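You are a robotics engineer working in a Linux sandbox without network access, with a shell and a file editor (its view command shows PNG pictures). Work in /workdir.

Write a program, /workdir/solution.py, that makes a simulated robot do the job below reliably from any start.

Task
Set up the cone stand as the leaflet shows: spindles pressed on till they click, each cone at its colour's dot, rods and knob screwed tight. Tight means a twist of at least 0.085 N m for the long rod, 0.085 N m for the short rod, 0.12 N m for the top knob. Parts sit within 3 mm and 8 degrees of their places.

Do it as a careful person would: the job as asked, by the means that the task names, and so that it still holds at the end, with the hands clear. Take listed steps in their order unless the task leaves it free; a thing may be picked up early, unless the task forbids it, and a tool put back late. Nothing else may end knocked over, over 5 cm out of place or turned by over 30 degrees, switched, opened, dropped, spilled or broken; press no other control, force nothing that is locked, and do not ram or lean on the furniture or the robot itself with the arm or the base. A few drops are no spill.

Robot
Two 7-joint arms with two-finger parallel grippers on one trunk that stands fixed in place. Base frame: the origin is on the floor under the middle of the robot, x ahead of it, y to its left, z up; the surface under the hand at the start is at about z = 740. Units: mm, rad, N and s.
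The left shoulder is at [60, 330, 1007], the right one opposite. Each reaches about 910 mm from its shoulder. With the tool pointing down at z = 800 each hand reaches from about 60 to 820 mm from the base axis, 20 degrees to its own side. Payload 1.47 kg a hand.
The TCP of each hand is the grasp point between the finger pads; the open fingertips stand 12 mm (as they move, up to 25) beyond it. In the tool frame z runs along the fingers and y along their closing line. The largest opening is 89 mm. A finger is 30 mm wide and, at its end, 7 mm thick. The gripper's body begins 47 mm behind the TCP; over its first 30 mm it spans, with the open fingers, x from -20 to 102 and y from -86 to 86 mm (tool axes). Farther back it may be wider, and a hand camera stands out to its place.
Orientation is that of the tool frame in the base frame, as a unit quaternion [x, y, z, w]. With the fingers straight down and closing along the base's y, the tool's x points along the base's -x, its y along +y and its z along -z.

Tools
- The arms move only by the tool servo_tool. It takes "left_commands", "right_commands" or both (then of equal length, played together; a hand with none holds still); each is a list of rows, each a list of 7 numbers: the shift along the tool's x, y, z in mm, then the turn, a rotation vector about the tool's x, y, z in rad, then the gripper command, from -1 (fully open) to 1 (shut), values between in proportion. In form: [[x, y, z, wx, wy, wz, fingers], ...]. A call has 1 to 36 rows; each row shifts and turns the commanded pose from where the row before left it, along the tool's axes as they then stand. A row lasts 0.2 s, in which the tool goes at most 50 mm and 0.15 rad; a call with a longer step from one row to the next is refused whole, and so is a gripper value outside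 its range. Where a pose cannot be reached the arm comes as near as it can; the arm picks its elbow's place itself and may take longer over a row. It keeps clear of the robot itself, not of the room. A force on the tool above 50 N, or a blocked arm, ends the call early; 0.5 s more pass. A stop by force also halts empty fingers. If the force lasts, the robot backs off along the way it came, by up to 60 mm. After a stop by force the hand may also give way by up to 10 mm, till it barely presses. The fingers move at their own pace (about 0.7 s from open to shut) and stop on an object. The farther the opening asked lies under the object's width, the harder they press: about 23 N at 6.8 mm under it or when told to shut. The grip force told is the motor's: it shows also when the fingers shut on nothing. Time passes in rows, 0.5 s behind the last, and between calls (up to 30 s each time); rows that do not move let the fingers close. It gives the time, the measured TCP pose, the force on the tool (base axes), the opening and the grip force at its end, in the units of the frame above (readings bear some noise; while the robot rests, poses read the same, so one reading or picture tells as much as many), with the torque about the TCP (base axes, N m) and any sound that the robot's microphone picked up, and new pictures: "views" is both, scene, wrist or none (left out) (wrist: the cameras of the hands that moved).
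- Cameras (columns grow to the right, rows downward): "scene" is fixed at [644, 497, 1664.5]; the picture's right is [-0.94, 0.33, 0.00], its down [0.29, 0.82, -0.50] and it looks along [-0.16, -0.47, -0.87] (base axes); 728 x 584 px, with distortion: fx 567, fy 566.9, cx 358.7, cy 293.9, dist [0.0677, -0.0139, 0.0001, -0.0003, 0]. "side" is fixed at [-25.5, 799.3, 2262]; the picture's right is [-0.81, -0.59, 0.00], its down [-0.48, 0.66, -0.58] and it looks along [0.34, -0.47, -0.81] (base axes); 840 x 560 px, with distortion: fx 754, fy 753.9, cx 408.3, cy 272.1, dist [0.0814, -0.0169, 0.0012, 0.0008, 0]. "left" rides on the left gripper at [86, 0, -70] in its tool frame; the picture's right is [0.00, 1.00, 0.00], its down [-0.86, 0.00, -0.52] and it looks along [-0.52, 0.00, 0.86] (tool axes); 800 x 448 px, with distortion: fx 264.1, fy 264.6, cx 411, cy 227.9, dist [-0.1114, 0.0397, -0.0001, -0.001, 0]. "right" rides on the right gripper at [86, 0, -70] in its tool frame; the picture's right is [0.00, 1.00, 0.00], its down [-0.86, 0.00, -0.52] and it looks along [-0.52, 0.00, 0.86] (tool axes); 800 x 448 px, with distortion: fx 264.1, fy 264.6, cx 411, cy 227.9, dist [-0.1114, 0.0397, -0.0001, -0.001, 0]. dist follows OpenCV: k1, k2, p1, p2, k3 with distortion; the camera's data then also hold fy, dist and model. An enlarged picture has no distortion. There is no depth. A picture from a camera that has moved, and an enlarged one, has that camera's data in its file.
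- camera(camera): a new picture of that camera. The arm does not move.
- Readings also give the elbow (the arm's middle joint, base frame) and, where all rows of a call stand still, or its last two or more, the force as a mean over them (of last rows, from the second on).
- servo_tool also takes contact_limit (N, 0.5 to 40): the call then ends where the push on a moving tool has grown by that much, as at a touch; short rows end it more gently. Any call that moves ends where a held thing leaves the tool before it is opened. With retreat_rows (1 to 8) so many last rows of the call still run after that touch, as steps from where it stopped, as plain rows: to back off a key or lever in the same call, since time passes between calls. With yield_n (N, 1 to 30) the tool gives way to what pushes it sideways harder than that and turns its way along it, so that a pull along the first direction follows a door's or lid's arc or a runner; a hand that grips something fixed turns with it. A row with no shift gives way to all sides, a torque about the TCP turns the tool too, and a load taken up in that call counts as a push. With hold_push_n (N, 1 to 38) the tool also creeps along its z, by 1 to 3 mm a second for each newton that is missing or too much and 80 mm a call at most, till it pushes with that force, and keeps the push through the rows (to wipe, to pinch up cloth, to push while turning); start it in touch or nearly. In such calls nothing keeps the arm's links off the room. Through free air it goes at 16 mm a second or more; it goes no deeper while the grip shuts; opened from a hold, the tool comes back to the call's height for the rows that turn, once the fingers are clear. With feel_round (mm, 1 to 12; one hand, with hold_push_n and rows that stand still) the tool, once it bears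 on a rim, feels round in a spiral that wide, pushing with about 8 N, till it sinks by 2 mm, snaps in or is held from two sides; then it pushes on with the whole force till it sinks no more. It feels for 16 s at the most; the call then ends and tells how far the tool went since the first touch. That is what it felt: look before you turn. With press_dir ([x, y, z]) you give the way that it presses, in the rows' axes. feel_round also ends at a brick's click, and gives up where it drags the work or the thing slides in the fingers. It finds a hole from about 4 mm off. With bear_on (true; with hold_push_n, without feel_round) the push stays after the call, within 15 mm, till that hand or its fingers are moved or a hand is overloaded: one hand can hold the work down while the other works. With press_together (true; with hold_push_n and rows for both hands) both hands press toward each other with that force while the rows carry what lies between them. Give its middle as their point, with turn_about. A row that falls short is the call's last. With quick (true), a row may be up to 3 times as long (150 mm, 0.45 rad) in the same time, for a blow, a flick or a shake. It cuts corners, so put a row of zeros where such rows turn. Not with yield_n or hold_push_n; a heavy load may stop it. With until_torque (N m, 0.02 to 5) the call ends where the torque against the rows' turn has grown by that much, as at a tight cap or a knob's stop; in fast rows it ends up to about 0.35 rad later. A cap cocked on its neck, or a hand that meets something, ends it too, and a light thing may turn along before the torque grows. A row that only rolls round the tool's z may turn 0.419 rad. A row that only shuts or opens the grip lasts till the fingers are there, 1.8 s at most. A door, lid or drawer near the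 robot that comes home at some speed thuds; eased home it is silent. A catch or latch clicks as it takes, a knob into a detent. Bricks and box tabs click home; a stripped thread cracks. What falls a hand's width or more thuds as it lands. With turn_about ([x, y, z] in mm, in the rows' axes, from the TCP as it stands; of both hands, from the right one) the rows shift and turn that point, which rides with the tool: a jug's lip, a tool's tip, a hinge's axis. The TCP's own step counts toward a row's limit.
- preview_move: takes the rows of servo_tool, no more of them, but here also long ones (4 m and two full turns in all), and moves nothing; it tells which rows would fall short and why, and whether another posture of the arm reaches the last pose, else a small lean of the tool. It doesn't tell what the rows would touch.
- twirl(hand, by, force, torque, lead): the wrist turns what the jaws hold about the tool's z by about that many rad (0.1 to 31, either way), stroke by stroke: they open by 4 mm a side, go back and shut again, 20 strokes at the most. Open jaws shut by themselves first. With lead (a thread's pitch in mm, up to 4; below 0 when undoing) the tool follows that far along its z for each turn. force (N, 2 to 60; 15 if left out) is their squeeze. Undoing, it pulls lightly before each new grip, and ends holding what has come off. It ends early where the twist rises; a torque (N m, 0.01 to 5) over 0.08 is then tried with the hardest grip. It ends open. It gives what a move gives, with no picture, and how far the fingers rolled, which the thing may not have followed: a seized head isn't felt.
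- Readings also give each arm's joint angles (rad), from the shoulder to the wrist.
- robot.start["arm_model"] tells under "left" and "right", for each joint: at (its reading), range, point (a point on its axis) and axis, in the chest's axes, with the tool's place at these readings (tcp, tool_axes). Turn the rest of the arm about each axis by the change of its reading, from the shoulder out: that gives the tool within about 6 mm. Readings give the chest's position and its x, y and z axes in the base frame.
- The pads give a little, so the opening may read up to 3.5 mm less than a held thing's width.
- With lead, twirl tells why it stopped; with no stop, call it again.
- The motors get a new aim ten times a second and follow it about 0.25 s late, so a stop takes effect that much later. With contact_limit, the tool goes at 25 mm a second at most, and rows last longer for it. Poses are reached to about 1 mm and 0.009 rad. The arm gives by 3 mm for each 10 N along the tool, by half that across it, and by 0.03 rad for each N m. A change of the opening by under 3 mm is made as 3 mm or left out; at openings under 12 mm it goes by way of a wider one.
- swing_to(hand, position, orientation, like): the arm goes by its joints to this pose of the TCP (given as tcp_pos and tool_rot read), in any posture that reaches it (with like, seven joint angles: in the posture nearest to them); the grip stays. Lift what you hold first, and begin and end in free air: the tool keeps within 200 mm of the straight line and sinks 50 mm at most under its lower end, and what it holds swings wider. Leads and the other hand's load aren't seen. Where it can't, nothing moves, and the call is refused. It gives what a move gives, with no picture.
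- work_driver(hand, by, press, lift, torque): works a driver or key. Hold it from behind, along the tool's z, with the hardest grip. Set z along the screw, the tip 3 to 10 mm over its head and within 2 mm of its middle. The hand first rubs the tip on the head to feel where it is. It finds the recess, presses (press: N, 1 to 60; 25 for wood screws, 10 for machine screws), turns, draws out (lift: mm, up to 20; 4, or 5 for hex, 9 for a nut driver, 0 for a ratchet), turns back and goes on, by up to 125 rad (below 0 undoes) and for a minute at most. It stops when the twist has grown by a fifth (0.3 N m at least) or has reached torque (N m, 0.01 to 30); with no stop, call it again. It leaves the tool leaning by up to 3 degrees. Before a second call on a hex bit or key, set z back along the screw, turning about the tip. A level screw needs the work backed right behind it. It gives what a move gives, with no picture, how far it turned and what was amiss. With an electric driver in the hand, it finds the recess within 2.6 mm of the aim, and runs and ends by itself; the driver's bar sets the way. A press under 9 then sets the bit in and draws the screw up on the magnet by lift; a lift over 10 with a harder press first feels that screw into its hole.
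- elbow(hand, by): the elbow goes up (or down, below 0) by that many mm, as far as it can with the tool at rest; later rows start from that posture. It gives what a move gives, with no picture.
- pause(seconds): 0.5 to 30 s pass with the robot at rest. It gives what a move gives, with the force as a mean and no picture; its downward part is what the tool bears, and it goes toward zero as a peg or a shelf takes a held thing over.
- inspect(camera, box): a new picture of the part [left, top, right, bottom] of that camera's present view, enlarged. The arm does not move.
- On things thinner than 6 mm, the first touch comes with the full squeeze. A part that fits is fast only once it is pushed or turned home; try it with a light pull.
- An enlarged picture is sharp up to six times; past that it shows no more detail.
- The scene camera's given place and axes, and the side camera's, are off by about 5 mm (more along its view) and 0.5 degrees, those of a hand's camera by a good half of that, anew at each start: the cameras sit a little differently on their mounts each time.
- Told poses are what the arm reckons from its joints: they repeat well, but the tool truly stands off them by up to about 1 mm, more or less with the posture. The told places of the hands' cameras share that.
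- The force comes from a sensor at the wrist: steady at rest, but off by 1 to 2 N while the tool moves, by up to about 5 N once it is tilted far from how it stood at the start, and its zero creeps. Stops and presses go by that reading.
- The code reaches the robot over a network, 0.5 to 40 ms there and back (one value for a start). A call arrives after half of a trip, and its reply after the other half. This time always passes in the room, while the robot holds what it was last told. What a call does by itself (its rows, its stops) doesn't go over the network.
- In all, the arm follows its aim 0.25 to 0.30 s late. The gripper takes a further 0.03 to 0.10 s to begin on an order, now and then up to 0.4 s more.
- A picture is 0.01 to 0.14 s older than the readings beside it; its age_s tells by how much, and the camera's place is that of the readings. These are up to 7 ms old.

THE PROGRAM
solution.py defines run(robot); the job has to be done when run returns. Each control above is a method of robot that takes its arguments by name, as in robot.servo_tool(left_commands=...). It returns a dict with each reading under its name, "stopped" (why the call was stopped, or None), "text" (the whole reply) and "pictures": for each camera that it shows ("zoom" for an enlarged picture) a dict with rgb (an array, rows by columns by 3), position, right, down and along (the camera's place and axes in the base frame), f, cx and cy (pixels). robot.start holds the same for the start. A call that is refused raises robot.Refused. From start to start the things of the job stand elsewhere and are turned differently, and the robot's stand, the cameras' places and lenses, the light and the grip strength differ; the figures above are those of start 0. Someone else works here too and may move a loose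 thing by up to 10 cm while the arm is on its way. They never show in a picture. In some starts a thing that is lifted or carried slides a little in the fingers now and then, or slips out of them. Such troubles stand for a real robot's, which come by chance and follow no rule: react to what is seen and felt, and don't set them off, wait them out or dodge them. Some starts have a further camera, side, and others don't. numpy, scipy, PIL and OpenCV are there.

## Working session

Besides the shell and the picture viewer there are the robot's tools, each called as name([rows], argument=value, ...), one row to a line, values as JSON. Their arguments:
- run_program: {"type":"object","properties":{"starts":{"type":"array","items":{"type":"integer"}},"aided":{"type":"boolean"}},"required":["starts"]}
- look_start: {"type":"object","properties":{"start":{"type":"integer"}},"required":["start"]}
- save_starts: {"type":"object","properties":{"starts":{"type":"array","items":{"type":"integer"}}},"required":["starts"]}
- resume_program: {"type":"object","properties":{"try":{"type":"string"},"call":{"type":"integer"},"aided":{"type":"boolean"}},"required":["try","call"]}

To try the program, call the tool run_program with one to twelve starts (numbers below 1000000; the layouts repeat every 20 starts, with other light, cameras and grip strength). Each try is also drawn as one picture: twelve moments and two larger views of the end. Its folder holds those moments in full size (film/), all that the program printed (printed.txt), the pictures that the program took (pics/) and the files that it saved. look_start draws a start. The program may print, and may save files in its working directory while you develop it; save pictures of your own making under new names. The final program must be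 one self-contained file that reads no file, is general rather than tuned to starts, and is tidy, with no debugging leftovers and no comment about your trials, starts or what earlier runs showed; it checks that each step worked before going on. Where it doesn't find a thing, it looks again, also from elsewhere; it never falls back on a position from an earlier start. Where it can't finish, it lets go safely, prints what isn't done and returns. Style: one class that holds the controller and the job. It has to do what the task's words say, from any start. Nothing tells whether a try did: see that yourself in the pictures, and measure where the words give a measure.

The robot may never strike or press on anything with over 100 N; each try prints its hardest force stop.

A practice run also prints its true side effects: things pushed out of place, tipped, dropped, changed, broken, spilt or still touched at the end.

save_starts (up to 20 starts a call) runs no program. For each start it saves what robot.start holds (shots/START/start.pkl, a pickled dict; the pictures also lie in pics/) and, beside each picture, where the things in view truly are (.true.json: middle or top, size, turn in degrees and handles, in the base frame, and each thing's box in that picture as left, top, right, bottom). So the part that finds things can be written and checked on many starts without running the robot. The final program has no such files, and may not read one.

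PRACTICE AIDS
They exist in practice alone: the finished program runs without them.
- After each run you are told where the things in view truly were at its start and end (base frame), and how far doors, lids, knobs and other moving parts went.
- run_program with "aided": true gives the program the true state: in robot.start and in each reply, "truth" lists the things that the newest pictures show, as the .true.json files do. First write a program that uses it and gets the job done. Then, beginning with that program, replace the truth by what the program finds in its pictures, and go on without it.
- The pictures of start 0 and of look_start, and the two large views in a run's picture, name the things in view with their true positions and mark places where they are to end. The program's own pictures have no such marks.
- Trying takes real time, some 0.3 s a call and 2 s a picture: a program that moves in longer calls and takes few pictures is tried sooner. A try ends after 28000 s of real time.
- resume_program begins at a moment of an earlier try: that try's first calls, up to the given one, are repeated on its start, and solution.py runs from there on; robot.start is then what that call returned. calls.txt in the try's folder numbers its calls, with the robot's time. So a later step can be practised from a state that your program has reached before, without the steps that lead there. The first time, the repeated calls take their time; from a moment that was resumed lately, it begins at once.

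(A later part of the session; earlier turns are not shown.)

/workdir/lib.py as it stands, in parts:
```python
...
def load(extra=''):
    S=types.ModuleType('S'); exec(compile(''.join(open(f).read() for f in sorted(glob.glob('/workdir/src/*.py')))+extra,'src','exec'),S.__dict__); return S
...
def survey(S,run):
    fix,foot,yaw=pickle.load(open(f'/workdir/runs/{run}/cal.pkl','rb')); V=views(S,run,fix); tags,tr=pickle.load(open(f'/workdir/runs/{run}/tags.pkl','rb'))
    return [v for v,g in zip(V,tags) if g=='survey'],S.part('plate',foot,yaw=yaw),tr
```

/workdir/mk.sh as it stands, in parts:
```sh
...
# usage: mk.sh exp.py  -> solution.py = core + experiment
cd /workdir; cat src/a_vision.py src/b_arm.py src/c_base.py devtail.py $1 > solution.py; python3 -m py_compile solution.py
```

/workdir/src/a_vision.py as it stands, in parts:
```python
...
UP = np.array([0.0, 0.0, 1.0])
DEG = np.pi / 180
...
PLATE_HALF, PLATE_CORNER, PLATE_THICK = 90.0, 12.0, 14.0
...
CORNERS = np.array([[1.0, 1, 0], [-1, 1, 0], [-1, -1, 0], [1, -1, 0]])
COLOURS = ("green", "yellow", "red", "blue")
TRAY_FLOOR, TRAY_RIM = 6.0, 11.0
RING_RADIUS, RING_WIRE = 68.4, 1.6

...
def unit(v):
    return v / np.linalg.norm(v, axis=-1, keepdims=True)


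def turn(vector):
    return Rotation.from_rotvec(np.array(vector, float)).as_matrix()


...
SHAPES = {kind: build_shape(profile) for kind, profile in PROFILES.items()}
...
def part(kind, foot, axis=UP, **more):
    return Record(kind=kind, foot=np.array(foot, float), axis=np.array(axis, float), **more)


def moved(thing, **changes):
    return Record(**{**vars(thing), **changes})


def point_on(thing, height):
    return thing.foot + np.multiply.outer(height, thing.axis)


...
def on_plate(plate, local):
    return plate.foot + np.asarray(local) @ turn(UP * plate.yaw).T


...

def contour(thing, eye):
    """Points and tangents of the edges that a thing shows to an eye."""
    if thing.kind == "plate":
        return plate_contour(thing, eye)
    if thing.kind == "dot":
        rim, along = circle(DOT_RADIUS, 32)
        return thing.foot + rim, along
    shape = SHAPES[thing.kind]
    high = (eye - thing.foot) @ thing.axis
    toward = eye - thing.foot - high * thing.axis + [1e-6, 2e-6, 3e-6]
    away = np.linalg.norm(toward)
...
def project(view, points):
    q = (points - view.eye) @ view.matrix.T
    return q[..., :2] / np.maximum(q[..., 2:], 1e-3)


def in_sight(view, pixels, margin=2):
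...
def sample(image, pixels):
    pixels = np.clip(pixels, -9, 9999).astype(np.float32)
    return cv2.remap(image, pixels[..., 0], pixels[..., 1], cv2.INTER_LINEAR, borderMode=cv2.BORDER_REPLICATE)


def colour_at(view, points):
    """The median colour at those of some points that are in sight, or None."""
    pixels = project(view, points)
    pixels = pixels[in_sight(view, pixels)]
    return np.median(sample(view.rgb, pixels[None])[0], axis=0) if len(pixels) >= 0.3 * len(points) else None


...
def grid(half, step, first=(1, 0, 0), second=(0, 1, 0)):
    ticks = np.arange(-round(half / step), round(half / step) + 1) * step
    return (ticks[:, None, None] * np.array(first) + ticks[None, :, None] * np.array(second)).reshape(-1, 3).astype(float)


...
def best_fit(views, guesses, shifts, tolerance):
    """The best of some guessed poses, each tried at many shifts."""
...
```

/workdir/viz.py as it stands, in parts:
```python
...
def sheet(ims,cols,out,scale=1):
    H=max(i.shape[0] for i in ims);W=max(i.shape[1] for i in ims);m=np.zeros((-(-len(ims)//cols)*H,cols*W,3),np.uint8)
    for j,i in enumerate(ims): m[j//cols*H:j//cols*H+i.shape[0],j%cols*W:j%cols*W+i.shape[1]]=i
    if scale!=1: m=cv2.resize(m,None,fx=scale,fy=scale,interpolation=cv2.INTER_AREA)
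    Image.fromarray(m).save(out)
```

```bash
cd /workdir && cat e3.py e4.py lib.py viz.py t7.py
```

```text
def twist(d,h): return -(d.pose(h)[1][:,2]@np.array(d.now[h+'_ft_torque']))
def screw(d,h,c,o,target):
    j7=lambda: d.now[h+'_joint angles'][6]
    sank=0;turned=0
    for k in range(12):
        n=max(1,int((2.6-j7())/.4))
        z=d.pose(h)[0][2]; j=j7()
        r=d.servo(h,[[0,0,0,0,0,.4,1.0]]*n,hold_push_n=3,until_torque=.06)
        sank+=z-d.pose(h)[0][2]; turned+=j7()-j
        print('j7',j7(),'sank',z-d.pose(h)[0][2],sank,turned)
        if r['stopped']:
            ts=[]
            while j7()<3 and not(len(ts)>3 and max(ts[-2:])<.035):
                d.servo(h,[[0,0,0,0,0,.06,1.0]]+d.still(h,1)); ts.append(twist(d,h)); print('j7',j7(),ts[-1])
                if ts[-1]>target: d.grip(h,o); return
        z=d.pose(h)[0][2]+.3
        d.set_jaws(h,o); d.servo(h,d.still(h,1)); n=int((j7()+2.9)/.4)
        p,R=d.aim[h]; rows=[[0,0,0,0,0,-.4,d.jaws[h]]]*n; d.servo(h,rows)
        d.move(h,np.r_[c[:2],z]); d.grip(h)
def run(robot):
    d=Dev(robot); h='right'; c=d.plate.foot
    screw(d,h,c,27,.12); d.up(h,1030)
    for yaw in(90,180,0):
        d.move(h,c+UP*270-heading(yaw*DEG)*60,tool_down(yaw*DEG),rest=2); v=d.look(h,[c,c+UP*190])
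    d.move(h,[480,-200,1030],tool_down(90*DEG))
    d.pick(h,part('ring',[394,-414,746]),90*DEG,6,40); d.up(h,1000)
    d.put(h,c+UP*158,90*DEG,29,-2); d.grip(h,34); d.up(h,1030); d.shot('scene',c+UP*158)
    K=np.array([320.5,-276,746])
    for yaw,lean in((180,0),(180,25),(90,0),(270,0)):
        d.move(h,K+UP*(100 if lean==0 else 70)-heading(yaw*DEG)*(10 if lean==0 else 60),tool_down(yaw*DEG,lean*DEG),rest=2); d.look(h,[K+q*18+UP*z for q in CORNERS for z in(0,20)])
    d.pick(h,part('knob',K),180*DEG,2.5,46); d.up(h,1000)
    d.put(h,c+UP*176,30*DEG,11,-2); 
    screw(d,h,c,38,.15); d.up(h,1030)
    for yaw in(90,180):
        d.move(h,c+UP*270-heading(yaw*DEG)*60,tool_down(yaw*DEG),rest=2); v=d.look(h,[c+UP*150,c+UP*200],40)
    d.save()
SIGHT = np.array([-np.sin(16*DEG), 0, np.cos(16*DEG)])
def vantage(hand, target, eye, yaw):
    out=(eye-shoulder(hand))*[1,1,0]; eye=eye+unit(out)*max(0,400-np.linalg.norm(out))
    while True:
        axes = tool_down(yaw); axes = swing(axes @ SIGHT, unit(target - eye)) @ axes
        position = eye - axes @ CAMERA_PLACE
        if spare_reach(hand, position, axes) > 20: return position, axes
        eye = eye - 15*unit(out)
def run(robot):
    d=Dev(robot); d.call=lambda *a,**k: ConeStand.call(d,*a,**k); f=open('moves.txt','w'); d.fix={h:np.zeros(6) for h in SIDES}; tags=[]
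    def wide(h,tag):
        d.log.append((h,d.call('inspect',camera=h,box=[166.,0.,656.,274.4])['pictures']['zoom'],d.opening(h))); tags.append(tag)
    def go(h,p,R):
        j=np.array(d.now[h+'_joint angles']); w=p-247*R[:,2]-shoulder(h); t0=d.now['clock']; r0=time.time()
        like=[-SIDES[h]*np.arctan2(w[1],w[0]),j[1],0,j[3],0,j[5],-SIDES[h]*roll_of(h,p,R)]
        try: r=d.call('swing_to',hand=h,position=[float(x) for x in p],orientation=[float(x) for x in Rotation.from_matrix(R).as_quat()],like=[float(x) for x in like])
        except robot.Refused as e: print('refused',e,file=f); return
        ex=[l for l in r['text'].split('\n') if l and not l.startswith(('left_','right_','clock','chest')) and 'joints allow' not in l]
        q,Q=d.pose(h); print('  off',round(np.linalg.norm(q-p),1),round(np.linalg.norm(turn_vector(Q.T@R)),3),'j',d.now[h+'_joint angles'],'elbow',d.now[h+'_elbow'],'like',np.round(like,2)[[0,6]],'dt',round(d.now['clock']-t0,1),round(time.time()-r0,1),ex,file=f,flush=True)
    park=lambda h: go(h,np.array([400.,370*SIDES[h],1060]),tool_down(np.pi))
    park('right')
    go('left',*vantage('left',np.array([560.,0,754]),np.array([540.,40,1130]),np.pi)); wide('left','first')
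    c=np.array([e for e in robot.start['truth'] if 'base' in e['name']][0]['centre'],float); c[2]=754
    for h,s in SIDES.items():
        for dx,dy,yaw in((-170,0,20),(-20,20,50),(-30,-140,90),(70,0,180),(-80,40,180),(-30,150,270)):
            go(h,*vantage(h,c,c+[dx,dy*s,240],yaw*s*DEG)); d.look(h,[c+q*100 for q in CORNERS],0); tags.append('cal')
        for dx,ex,dy in((170,70,130),(170,70,340),(40,40,360),(40,40,150),(-90,-70,130),(-90,-70,340),(-220,-170,360),(-220,-170,150)):
            go(h,*vantage(h,c+[dx,dy*s,-10],c+[ex,dy*s,320],np.pi)); wide(h,'survey')
        park(h)
    d.save(); pickle.dump((tags,robot.start['truth']),open('tags.pkl','wb'))
import types,pickle,numpy as np,glob
np.set_printoptions(precision=2,suppress=True,linewidth=200)
def load(extra=''):
    S=types.ModuleType('S'); exec(compile(''.join(open(f).read() for f in sorted(glob.glob('/workdir/src/*.py')))+extra,'src','exec'),S.__dict__); return S
def views(S,run,fix=None):
    c=S.ConeStand.__new__(S.ConeStand)
    if fix is None:
        X,D=pickle.load(open('/workdir/cal1.pkl','rb')); fix={h:X[h]*[1,1,1,.01,.01,.01] for h in X}
    c.fix=fix
    return [c.view_of(*e) for e in pickle.load(open(f'/workdir/runs/{run}/log.pkl','rb'))]
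import json
def truth(n):
    out={}
    for f in glob.glob(f'/workdir/shots/{n%20}/pics/*.true.json'):
        for e in json.load(open(f))['things']: out[(e['name'],tuple(e['centre']))]=e
    return list(out.values())
def survey(S,run):
    fix,foot,yaw=pickle.load(open(f'/workdir/runs/{run}/cal.pkl','rb')); V=views(S,run,fix); tags,tr=pickle.load(open(f'/workdir/runs/{run}/tags.pkl','rb'))
    return [v for v,g in zip(V,tags) if g=='survey'],S.part('plate',foot,yaw=yaw),tr
import numpy as np, cv2
from PIL import Image
def draw(S,view,things,crop=None,size=360,label=None):
    ims=view.rgb.copy(); uvs=[S.project(view,S.contour(t,view.eye)[0]) for t in things]
    if view.blind is not None: ims[view.blind>0]=ims[view.blind>0]//2+np.uint8([0,60,0])
    if crop and uvs:
        uv=np.vstack(uvs);ce=(uv.max(0)+uv.min(0))/2;z=size/((uv.max(0)-uv.min(0)).max()*crop)
        ims=cv2.warpAffine(ims,np.array([[z,0,size/2-z*ce[0]],[0,z,size/2-z*ce[1]]]),(size,size),flags=cv2.INTER_CUBIC); uvs=[(u-ce)*z+size/2 for u in uvs]
    for t,uv in zip(things,uvs):
        for q in np.clip(uv,-999,9999): cv2.circle(ims,(int(q[0]*16),int(q[1]*16)),12,(255,0,255),-1,cv2.LINE_AA,4)
        if hasattr(t,'score') and not crop: cv2.putText(ims,f'{t.kind[:5]} {t.score:.2f}',tuple(int(x) for x in np.clip(uv.min(0),12,9999)),0,.45,(0,255,255),1,cv2.LINE_AA)
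    if label: cv2.putText(ims,label,(3,14),0,.45,(0,255,255),1,cv2.LINE_AA)
    return ims
def sheet(ims,cols,out,scale=1):
    H=max(i.shape[0] for i in ims);W=max(i.shape[1] for i in ims);m=np.zeros((-(-len(ims)//cols)*H,cols*W,3),np.uint8)
    for j,i in enumerate(ims): m[j//cols*H:j//cols*H+i.shape[0],j%cols*W:j%cols*W+i.shape[1]]=i
    if scale!=1: m=cv2.resize(m,None,fx=scale,fy=scale,interpolation=cv2.INTER_AREA)
    Image.fromarray(m).save(out)
import lib,viz,sys,pickle,glob,time,cv2,numpy as np
S=lib.load(); ims=[]
for run in sorted(glob.glob('runs/01[67]*'))[1:]:
    V,p,tr=lib.survey(S,run[5:])
    X,Y=np.meshgrid(np.arange(330,-330,-3.),np.arange(660,-760,-3.),indexing='ij'); G=p.foot+np.dstack([X,Y,0*X-6])
    R=[];C=[]
    for v in V:
        px=S.project(v,G); ok=S.in_sight(v,px); c=S.sample(v.rgb,px).astype(np.float32); r=c[...,2]/(c[...,0]+1); r[~ok]=np.nan; R.append(r); c[~ok]=np.nan; C.append(c)
    import warnings; warnings.simplefilter('ignore')
    m=np.nanmin(R,0); col=np.nan_to_num(np.nanmedian(C,0)).astype(np.uint8)
    im=cv2.applyColorMap(np.uint8(np.clip((np.nan_to_num(m)-.3)/.9,0,1)*255),cv2.COLORMAP_TURBO)[...,::-1]
    ims+=[col,im] if len(ims)<2 else [im]
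    print(run,np.histogram(m[np.isfinite(m)],np.arange(.3,1.3,.05))[0]//100)
viz.sheet(ims,3,'pics/a.png')
```

View /workdir/pics/a.png

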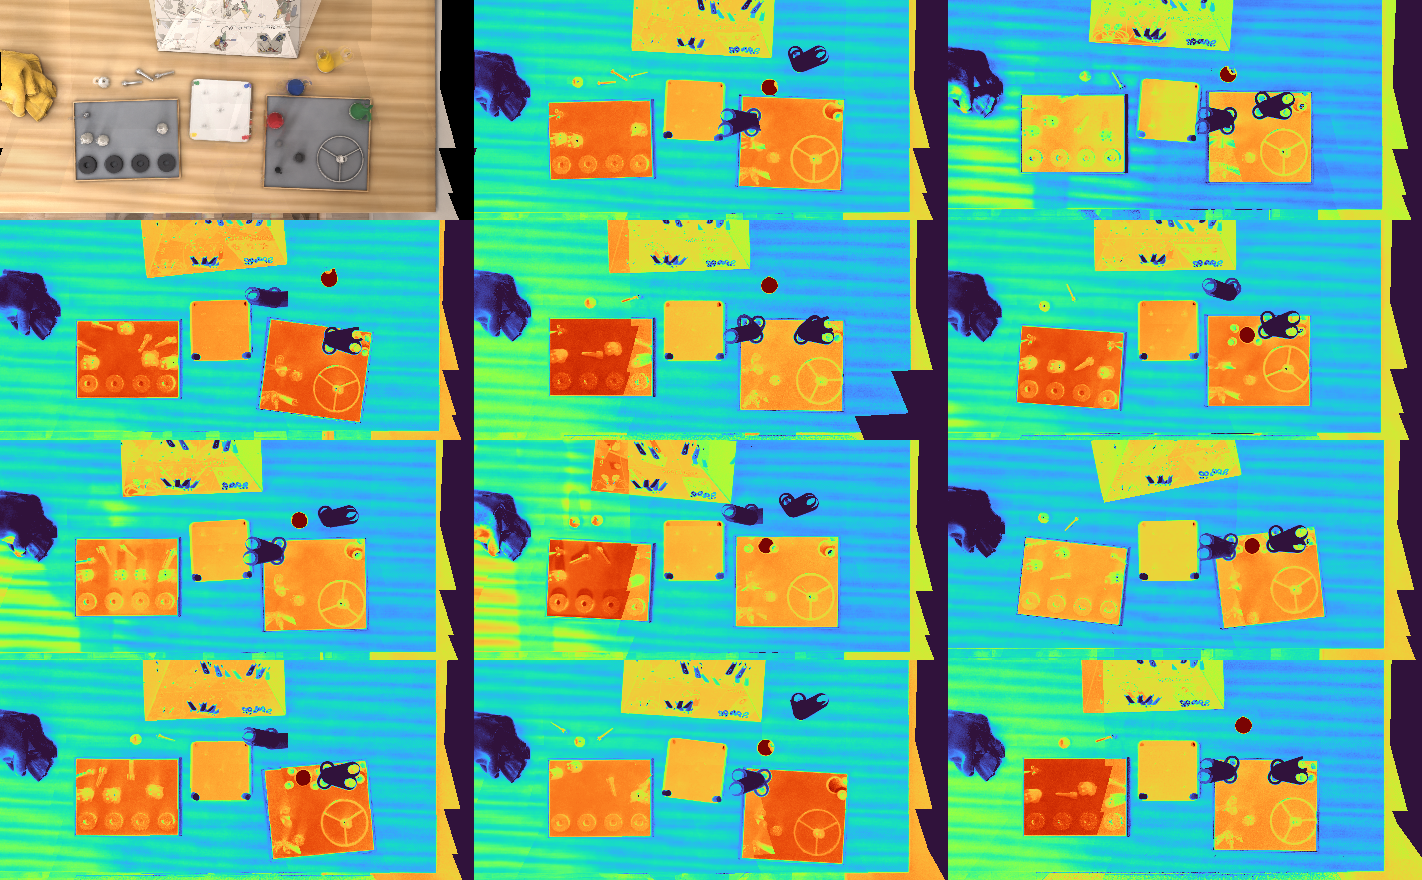

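View /workdir/start0/pics/000_scene.png

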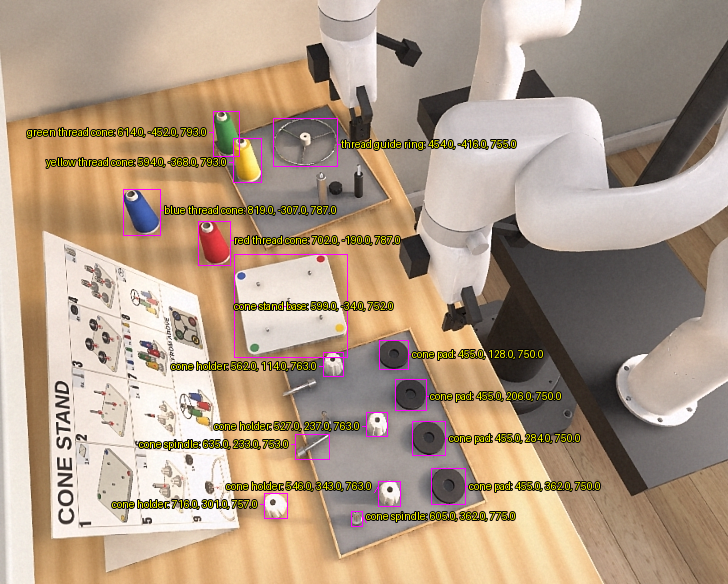

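```bash
cd /workdir && cat > t8.py <<'E'
import lib,viz,sys,numpy as np
S=lib.load()
V,p,tr=lib.survey(S,sys.argv[1])
print(V[0].rgb.shape,V[0].f,p)
for e in tr: print(e)
viz.sheet([V[i].rgb for i in (2,5,10,12)],2,'pics/a.png')
E
OMP_NUM_THREADS=1 python3 t8.py 016_start2 | cut -c1-250
```

```text
(448, 800, 3) 398.6 namespace(kind='plate', foot=array([596.67, -41.35, 753.77]), axis=array([0., 0., 1.]), yaw=np.float64(-0.08374381816492203))
{'name': 'cone stand base', 'centre': [597.0, -41.0, 752.0], 'size': [180.0, 180.0, 24.0], 'yaw': -95.0, 'tilt': 0, 'foot_top_z': [740.0, 764.0]}
{'name': 'cone pad', 'centre': [455.0, 362.0, 750.0], 'size': [52.0, 52.0, 9.0], 'yaw': -90.0, 'tilt': 0, 'foot_top_z': [746.0, 755.0]}
{'name': 'cone holder', 'centre': [535.0, 362.0, 763.0], 'size': [34.0, 34.0, 34.0], 'yaw': -90.0, 'tilt': 0, 'foot_top_z': [746.0, 780.0]}
{'name': 'yellow thread cone', 'centre': [605.0, -338.0, 793.0], 'size': [50.0, 50.0, 94.0], 'yaw': -18.0, 'tilt': 0, 'foot_top_z': [746.0, 840.0]}
{'name': 'cone pad', 'centre': [455.0, 284.0, 750.0], 'size': [52.0, 52.0, 9.0], 'yaw': -90.0, 'tilt': 0, 'foot_top_z': [746.0, 755.0]}
{'name': 'cone holder', 'centre': [564.0, 307.0, 763.0], 'size': [34.0, 34.0, 34.0], 'yaw': -171.0, 'tilt': 0, 'foot_top_z': [746.0, 780.0]}
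{'name': 'red thread cone', 'centre': [571.0, -211.0, 793.0], 'size': [50.0, 50.0, 94.0], 'yaw': 40.0, 'tilt': 0, 'foot_top_z': [746.0, 840.0]}
{'name': 'cone pad', 'centre': [455.0, 206.0, 750.0], 'size': [52.0, 52.0, 9.0], 'yaw': -90.0, 'tilt': 0, 'foot_top_z': [746.0, 755.0]}
{'name': 'cone holder', 'centre': [701.0, 209.0, 757.0], 'size': [34.0, 34.0, 34.0], 'yaw': 9.0, 'tilt': 0, 'foot_top_z': [740.0, 774.0]}
{'name': 'green thread cone', 'centre': [617.0, -432.0, 793.0], 'size': [50.0, 50.0, 94.0], 'yaw': -90.0, 'tilt': 0, 'foot_top_z': [746.0, 840.0]}
{'name': 'cone pad', 'centre': [455.0, 128.0, 750.0], 'size': [52.0, 52.0, 9.0], 'yaw': -90.0, 'tilt': 0, 'foot_top_z': [746.0, 755.0]}
{'name': 'cone holder', 'centre': [521.0, 151.0, 763.0], 'size': [34.0, 34.0, 34.0], 'yaw': -35.0, 'tilt': 0, 'foot_top_z': [746.0, 780.0]}
{'name': 'blue thread cone', 'centre': [706.0, -220.0, 787.0], 'size': [50.0, 50.0, 94.0], 'yaw': -30.0, 'tilt': 0, 'foot_top_z': [740.0, 834.0]}
{'name': 'thread guide ring', 'centre': [472.0, -385.0, 755.0], 'size': [141.0, 141.0, 18.0], 'yaw': -90.0, 'tilt': 0, 'foot_top_z': [746.0, 764.0]}
{'name': 'cone spindle', 'centre': [605.0, 362.0, 775.0], 'size': [16.0, 16.0, 58.0], 'yaw': -90.0, 'tilt': 0, 'foot_top_z': [746.0, 804.0]}
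{'name': 'cone spindle', 'centre': [637.0, 254.0, 754.0], 'size': [16.0, 16.0, 58.0], 'yaw': 12.0, 'tilt': 90, 'foot_top_z': [746.0, 762.0]}
```

View /workdir/pics/a.png

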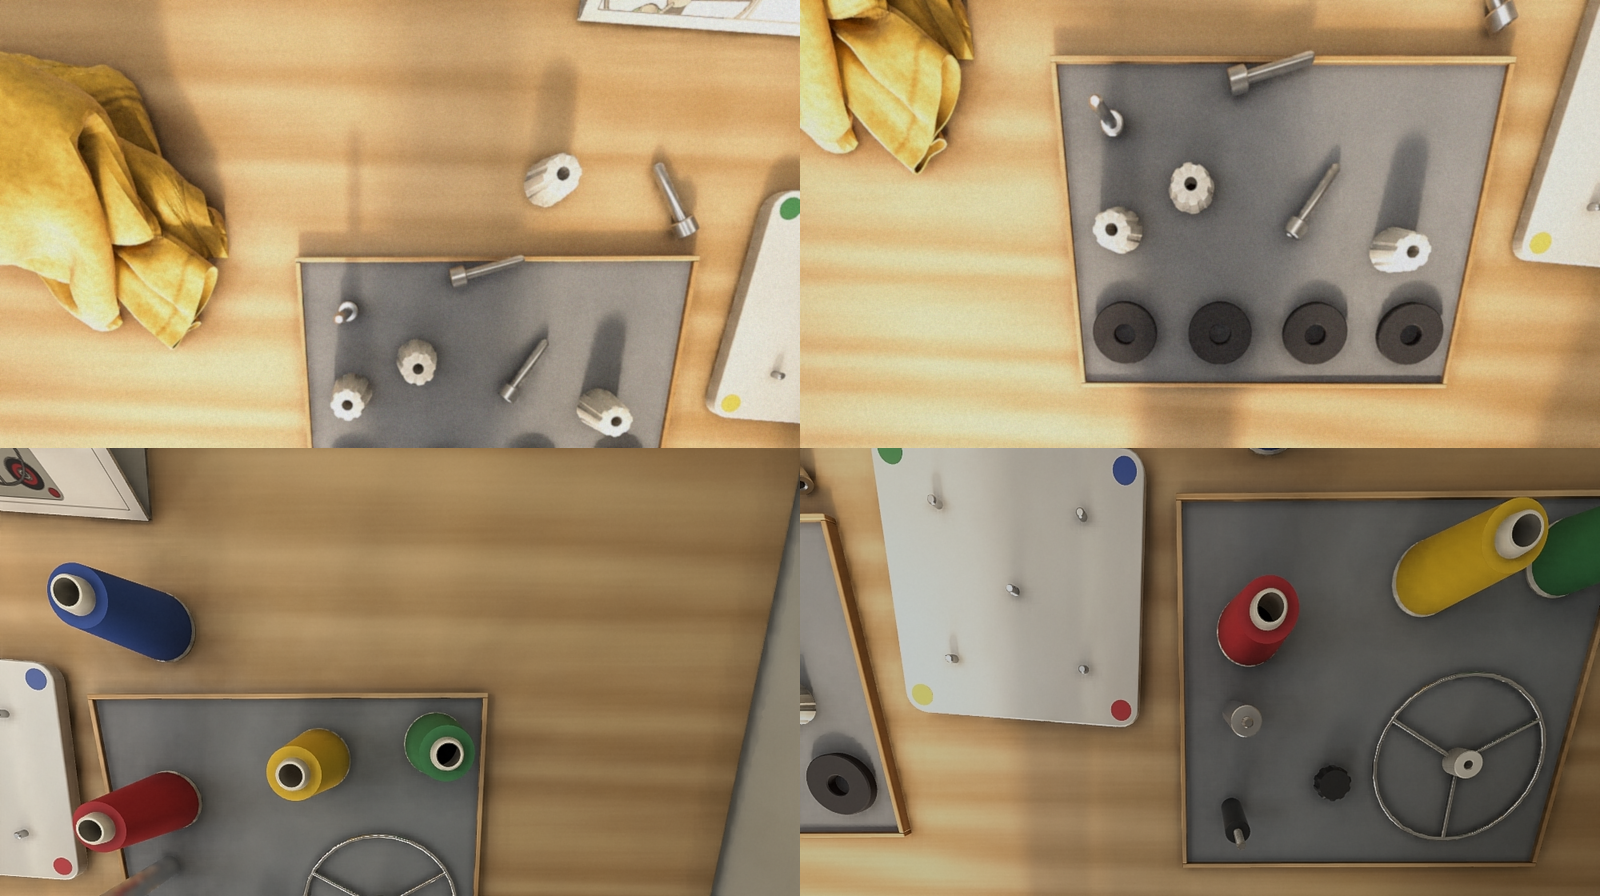

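```bash
cd /workdir && cat > src/a_wfind.py <<'E'


# ---------------------------------------------------------------- finding things

def sees(view, thing):
    return bool(in_sight(view, project(view, point_on(thing, np.array([0, SHAPES[thing.kind].length])))).all())


def shade(view, rgb):
    """Colours as shares of the plate's white."""
    return rgb / view.white


def top_view(views, centre, step):
    """The median colour, over some views, of a level grid of points; NaN where none shows it."""
    x, y = np.meshgrid(np.arange(-420, 421, step), np.arange(-760, 761, step), indexing="ij")
    points = centre + np.dstack([x, y, 0 * x])
    layers = []
    for view in views:
        pixels = project(view, points)
        layers.append(np.where(in_sight(view, pixels)[..., None], shade(view, sample(view.rgb, pixels)), np.inf))
    layers = np.sort(np.array(layers, np.float32), axis=0)
    count = np.isfinite(layers[..., :1]).sum(axis=0)
    return points, np.where(count > 0, np.take_along_axis(layers, (np.maximum(count - 1, 0) // 2)[None], 0)[0], np.nan)


def regions(mask, points, smallest):
    """The outlines of a mask's larger patches, as points."""
    mask = cv2.morphologyEx(mask.astype(np.uint8), cv2.MORPH_OPEN, np.ones((5, 5)))
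    outlines = [points[c[:, 0, 1], c[:, 0, 0], :2].astype(np.float32)
                for c in cv2.findContours(mask, cv2.RETR_EXTERNAL, cv2.CHAIN_APPROX_SIMPLE)[0]]
    return [outline for outline in outlines if cv2.contourArea(outline) > smallest]


def within(box, points, margin=0.0):
    local = (points - box.foot) @ turn(UP * box.yaw)
    return (abs(local[..., :2]) < box.half + margin).all(axis=-1)


def find_trays_and_leaflet(views, plate):
    """The grey trays as rectangles, and the outlines of other large pale things, such as the leaflet."""
    points, colours = top_view(views, plate.foot - UP * (PLATE_THICK - TRAY_FLOOR), 2.0)
    blueness = colours[..., 2] / (colours[..., 0] + 1e-3)
    neutral = (blueness > 0.84) & (blueness < 1.4) & ~within(moved(plate, half=PLATE_HALF), points, 4)
    trays, others = [], []
    for outline in regions(neutral & (colours[..., 1] < 0.8), points, 25000):
        centre, size, yaw = cv2.minAreaRect(outline)
        if cv2.contourArea(outline) > 0.75 * size[0] * size[1] and 150 < min(size) and max(size) < 400:
            trays.append(part("tray", [*centre, points[0, 0, 2]], yaw=yaw * DEG, half=np.array(size) / 2 + 1.5))
    for tray in trays:
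        neutral &= ~within(tray, points, 8)
    for outline in regions(neutral & (colours[..., 1] > 0.5) & (points[..., 0] > plate.foot[0]), points, 8000):
        others.append(cv2.convexHull(outline)[:, 0])
    return trays, others
E
python3 - <<'E'
import re
s=open('/workdir/lib.py').read()
s=s.replace("    return [v for v,g in zip(V,tags) if g=='survey'],S.part('plate',foot,yaw=yaw),tr",
"""    p=S.part('plate',foot,yaw=yaw)
    for h in S.SIDES:
        w=np.median([S.colour_at(v,S.on_plate(p,S.grid(60,15)*[1,1,0])) for v,g in zip(V,tags) if g=='cal' and v.hand==h and S.colour_at(v,S.on_plate(p,S.grid(60,15))) is not None],0)
        for v in V:
            if v.hand==h: v.white=w
    return [v for v,g in zip(V,tags) if g=='survey'],p,tr""")
open('/workdir/lib.py','w').write(s)
E
cat > t7.py <<'E'
import lib,viz,sys,pickle,glob,time,cv2,numpy as np
S=lib.load(); ims=[]
for run in sorted(glob.glob('runs/01[67]*')):
    V,p,tr=lib.survey(S,run[5:]); t=time.time()
    trays,oth=S.find_trays_and_leaflet(V,p)
    print(run,V[0].white,V[-1].white,[(x.foot[:2]-p.foot[:2],x.half*2,round(x.yaw*57.3,1)) for x in trays],len(oth),round(time.time()-t,1))
    P,c=S.top_view(V,p.foot-S.UP*8,2.0); im=np.uint8(np.clip(np.nan_to_num(c)*220,0,255)).copy()
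    px=lambda q: np.int32(np.round((np.array(q)[:,:2]-P[0,0,:2])/2)[:,::-1])
    for x in trays: cv2.polylines(im,[px(x.foot+(S.CORNERS*np.r_[x.half,0])@S.turn(S.UP*x.yaw).T)],True,(255,0,255))
    for o in oth: cv2.polylines(im,[px(o)],True,(0,0,255),2)
    ims.append(im[::-1,::-1])
viz.sheet(ims,3,'pics/a.png',.7)
E
OMP_NUM_THREADS=1 python3 t7.py | sed 's/array//g;s/np.float64//g'
```

```text
runs/016_start0 [223.  229.5 225.5] [255.  253.  242.5] [(([-72., 279.]), ([309., 235.]), 90.0), (([-109.2 , -308.34]), ([273.82, 314.19]), 6.4)] 1 1.1
runs/016_start12 [237. 229. 221.] [250.5 239.  231. ] [(([-88.34, 280.64]), ([236.08, 312.8 ]), 1.4), (([ -98.21, -292.42]), ([316.23, 275.64]), 87.8)] 1 0.9
runs/016_start2 [194.5 182.5 168. ] [176.5 169.5 157. ] [(([-70., 326.]), ([231., 235.]), 90.0), (([ -80., -274.]), ([311., 275.]), 90.0)] 2 1.0
runs/016_start3 [195. 196. 189.] [253.5 253.  246.5] [(([-87., 277.]), ([233., 309.]), -0.0), (([-120.56, -286.17]), ([315.11, 274.91]), 82.5)] 1 1.2
runs/016_start4 [217. 222. 218.] [213. 199. 190.] [(([-80., 280.]), ([311., 235.]), 90.0), (([-104.13, -306.1 ]), ([340.04, 275.03]), 89.2)] 1 0.9
runs/016_start5 [206. 208. 196.] [254.  250.5 234.5] [(([ -91., -270.]), ([311., 273.]), 90.0), (([-111.35,  294.46]), ([311.95, 235.85]), 86.1)] 2 1.0
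runs/016_start6 [224.  213.5 208. ] [249.  236.5 226. ] [(([-80., 280.]), ([311., 235.]), 90.0), (([-103.49, -282.55]), ([275.63, 311.34]), 1.1)] 1 1.2
runs/016_start7 [226.5 237.  233.5] [218.  208.5 195. ] [(([-89.14, 286.29]), ([312.59, 234.44]), 87.1), (([ -94.08, -279.35]), ([313.5 , 274.21]), 89.4)] 1 1.0
runs/016_start8 [244.5 234.  212. ] [214.  209.  194.5] [(([-92.23, 288.38]), ([311.42, 235.05]), 83.8), (([ -81.22, -302.72]), ([274.29, 312.31]), 6.5)] 2 0.9
runs/016_start9 [233.5 226.  220. ] [182.5 178.5 175.5] [(([-80., 281.]), ([235., 313.]), 0.0), (([-118.04, -296.62]), ([275.86, 312.17]), 5.4)] 2 0.9
runs/017_start10 [242.  235.5 223. ] [201.  200.5 196. ] [(([-83., 282.]), ([311., 233.]), 90.0), (([-137.18, -303.05]), ([317.16, 274.65]), 86.6)] 1 0.8
runs/017_start4 [212.  216.5 212. ] [193.5 180.  172. ] [(([-80., 280.]), ([311., 235.]), 90.0), (([-104.8 , -292.91]), ([313.52, 274.89]), 89.0)] 1 0.7
```

View /workdir/pics/a.png

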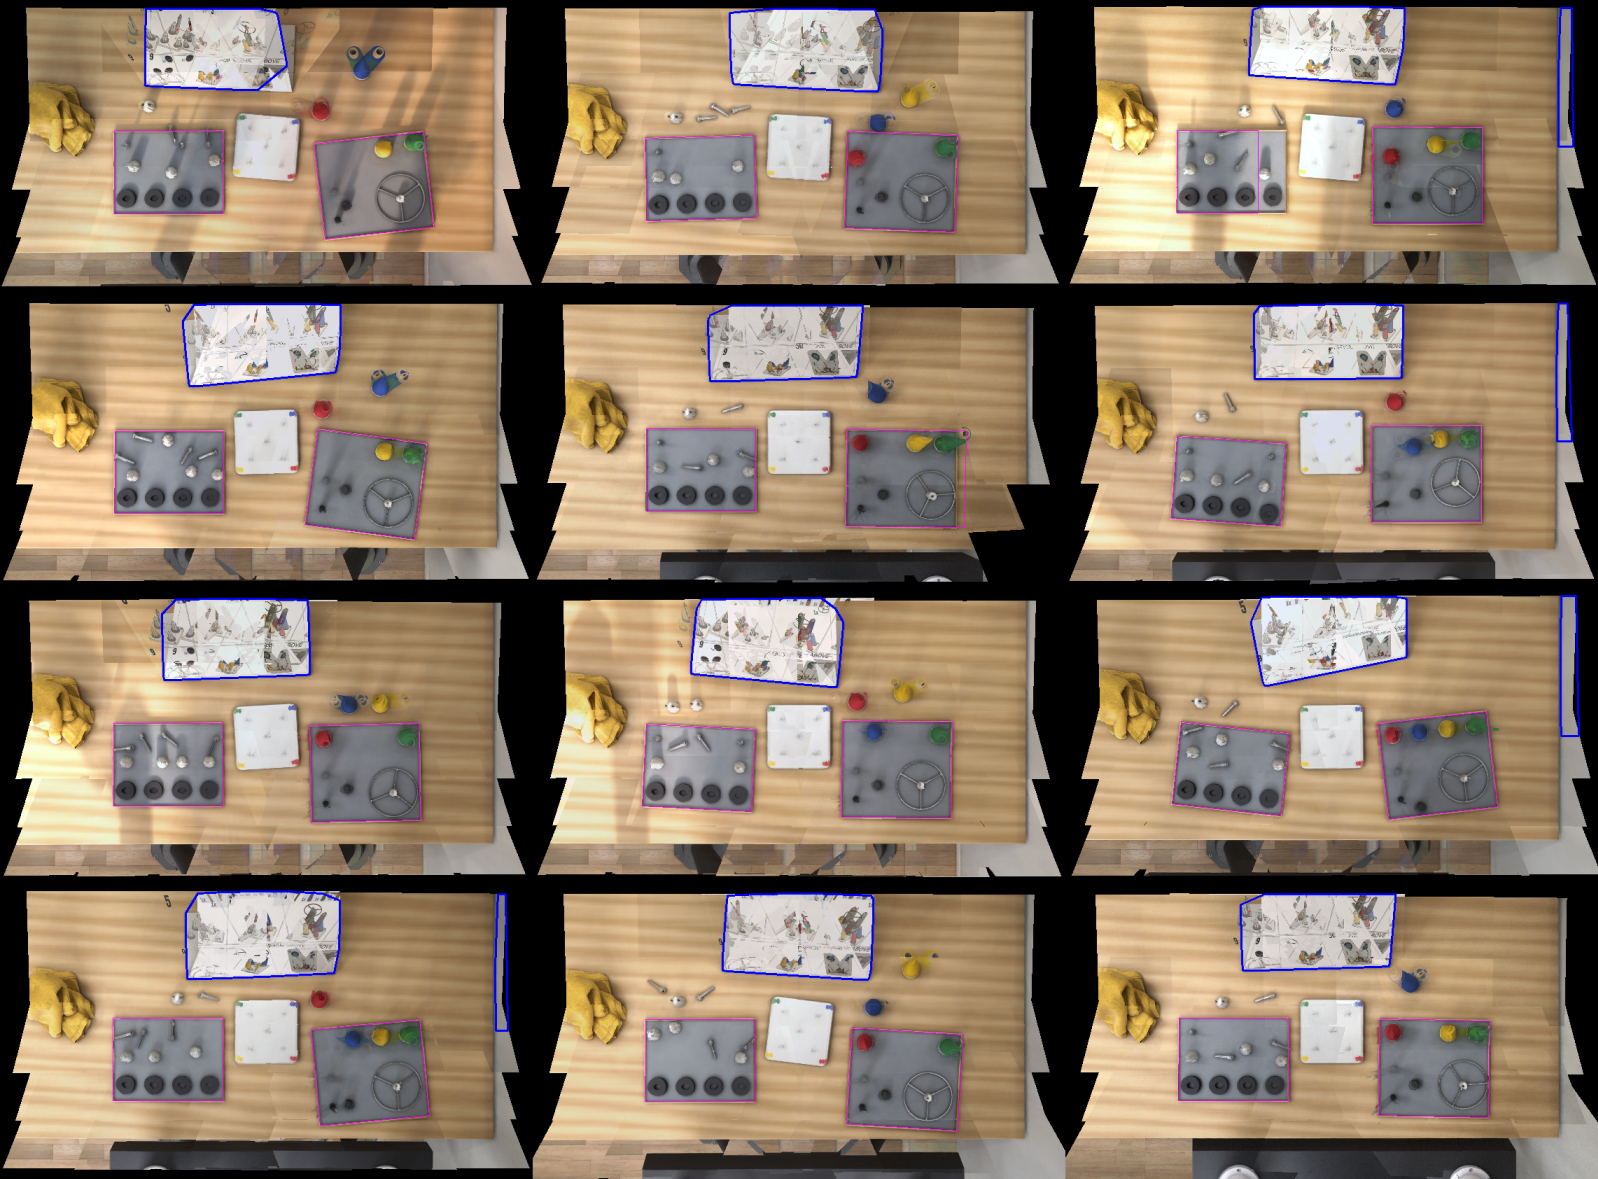

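```bash
cd /workdir && python3 - <<'E'
s=open('src/a_vision.py').read()
s=s.replace('''TRAY_FLOOR, TRAY_RIM = 6.0, 11.0
''','''TRAY_FLOOR, TRAY_RIM, RIM_WIDTH = 6.0, 11.0, 4.0
TRAY_HALVES = ((117.0, 156.0), (137.0, 156.0))
''')
s=s.replace('''def contour(thing, eye):
    """Points and tangents of the edges that a thing shows to an eye."""
''','''def rim_of(tray, margin, count):
    """Points and tangents along the top of a tray's rim, at some distance outward from its inner edge."""
    corners = on_plate(tray, CORNERS * np.r_[tray.half + margin, 0] + UP * (TRAY_RIM - TRAY_FLOOR))
    sides = np.roll(corners, -1, axis=0) - corners
    points = corners + ((np.arange(count) + 0.5) / count)[:, None, None] * sides
    return points.reshape(-1, 3), np.tile(unit(sides), (count, 1))


def contour(thing, eye):
    """Points and tangents of the edges that a thing shows to an eye."""
    if thing.kind == "tray":
        return tuple(map(np.vstack, zip(rim_of(thing, 0, 13), rim_of(thing, RIM_WIDTH, 4))))
''')
open('src/a_vision.py','w').write(s)
s=open('src/a_wfind.py').read()
i=s.index('    trays, others = [], []')
s=s[:i]+'''    trays = []
    for outline in regions(neutral & (colours[..., 1] < 0.9), points, 25000):
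        centre, _, yaw = cv2.minAreaRect(outline)
        guesses = [part("tray", [*centre, points[0, 0, 2]], yaw=(yaw + quarter + off) * DEG, half=np.array(half))
                   for half in TRAY_HALVES for quarter in (0, 90) for off in (-3, -1.5, 0, 1.5, 3)]
        near = sorted(views, key=lambda view: -in_sight(view, project(view, rim_of(guesses[0], 0, 9)[0])).sum())[:4]
        tray = best_fit(near, guesses, grid(48, 3), 2.5)
        tray = best_fit(near, [moved(tray, yaw=tray.yaw + off * DEG) for off in np.arange(-1.5, 1.6, 0.25)], grid(5, 0.7), 0.8)
        if tray.score > 0.45 and not any(within(other, tray.foot) for other in trays):
            trays.append(tray)
            neutral &= ~within(tray, points, 8)
    pale = neutral & (colours[..., 1] > 0.3) & (points[..., 0] > plate.foot[0] - 50)
    return trays, [cv2.convexHull(outline)[:, 0] for outline in regions(pale, points, 8000)]
'''
open('src/a_wfind.py','w').write(s)
E
sed -i 's/round(x.yaw\*57.3,1))/round(x.yaw*57.3,1),round(float(x.score),2))/' t7.py
OMP_NUM_THREADS=1 python3 t7.py | sed 's/array//g;s/np.float64//g' | cut -d']' -f3-
cat > t9.py <<'E'
import lib,viz,sys,pickle,glob,time,cv2,numpy as np
S=lib.load()
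for run in ['016_start0','016_start3','016_start6','016_start9']:
    V,p,tr=lib.survey(S,run); trays,oth=S.find_trays_and_leaflet(V,p)
    for t in trays:
        near = sorted(V, key=lambda view: -S.in_sight(view, S.project(view, S.rim_of(t, 0, 9)[0])).sum())[:4]
        g=[S.moved(t,half=t.half+[a,b],foot=t.foot+S.UP*z) for a in np.arange(-3,3.1,1) for b in np.arange(-3,3.1,1) for z in(-2,0,2)]
        f=S.best_fit(near,g,S.grid(2,.5),.6); print(run,f.half,f.foot-t.foot,f.score)
E
OMP_NUM_THREADS=1 python3 t9.py
```

```text
 [(([-72., 279.]), ([234., 312.]), (180.5), 0.7), (([-109.7 , -308.34]), ([274., 312.]), (6.6), 0.63)] 1 1.3
 [(([-88.34, 281.34]), ([234., 312.]), (1.4), 0.72), (([ -98.91, -290.82]), ([274., 312.]), (178.1), 0.7)] 2 1.3
 [(([-71.4, 286. ]), ([234., 312.]), (180.0), 0.68), (([ -80.7, -276.1]), ([274., 312.]), (180.0), 0.7)] 2 1.2
 [(([-87.7, 275.6]), ([234., 312.]), (-0.5), 0.7), (([-118.46, -286.17]), ([274., 312.]), (172.2), 0.67)] 1 1.1
 [(([-80.7, 277.9]), ([234., 312.]), (180.3), 0.69), (([-104.83, -293.4 ]), ([274., 312.]), (179.5), 0.71)] 2 1.4
 [(([ -92.4, -272.3]), ([274., 312.]), (180.3), 0.72), (([-111.35,  295.86]), ([234., 312.]), (176.1), 0.71)] 2 1.2
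 [(([-80.7, 280. ]), ([234., 312.]), (180.3), 0.7), (([-103.49, -284.65]), ([274., 312.]), (1.1), 0.68)] 1 1.2
 [(([-89.84, 285.59]), ([234., 312.]), (177.6), 0.69), (([ -93.38, -278.65]), ([274., 312.]), (179.9), 0.67)] 2 1.3
 [(([-92.93, 288.38]), ([234., 312.]), (173.8), 0.7), (([ -81.92, -302.52]), ([274., 312.]), (6.7), 0.63)] 2 1.2
 [(([-81.4, 280.1]), ([234., 312.]), (-0.5), 0.72), (([-118.74, -298.22]), ([274., 312.]), (4.9), 0.62)] 2 1.2
 [(([-85.3, 282. ]), ([234., 312.]), (180.3), 0.68), (([-137.88, -300.75]), ([274., 312.]), (176.6), 0.58)] 2 1.4
 [(([-80.7, 277.9]), ([234., 312.]), (180.0), 0.69), (([-102.  , -293.61]), ([274., 312.]), (179.2), 0.66)] 2 1.6
016_start0 [115. 154.] [ 0.5 -1.  -2. ] 0.777681660899654
016_start0 [135. 153.] [ 2.   1.5 -2. ] 0.7040369088811995
016_start3 [116. 153.] [ 1.   1.5 -2. ] 0.7654988465974626
016_start3 [135. 154.] [-1.5  1.  -2. ] 0.715311418685121
016_start6 [116. 153.] [ 0.5  0.  -2. ] 0.7883938869665512
016_start6 [136. 153.] [1. 2. 0.] 0.7199538638985006
016_start9 [116. 153.] [ 1.5  0.5 -2. ] 0.7878460207612455
016_start9 [135. 153.] [ 2.  1. -2.] 0.6761534025374856
```

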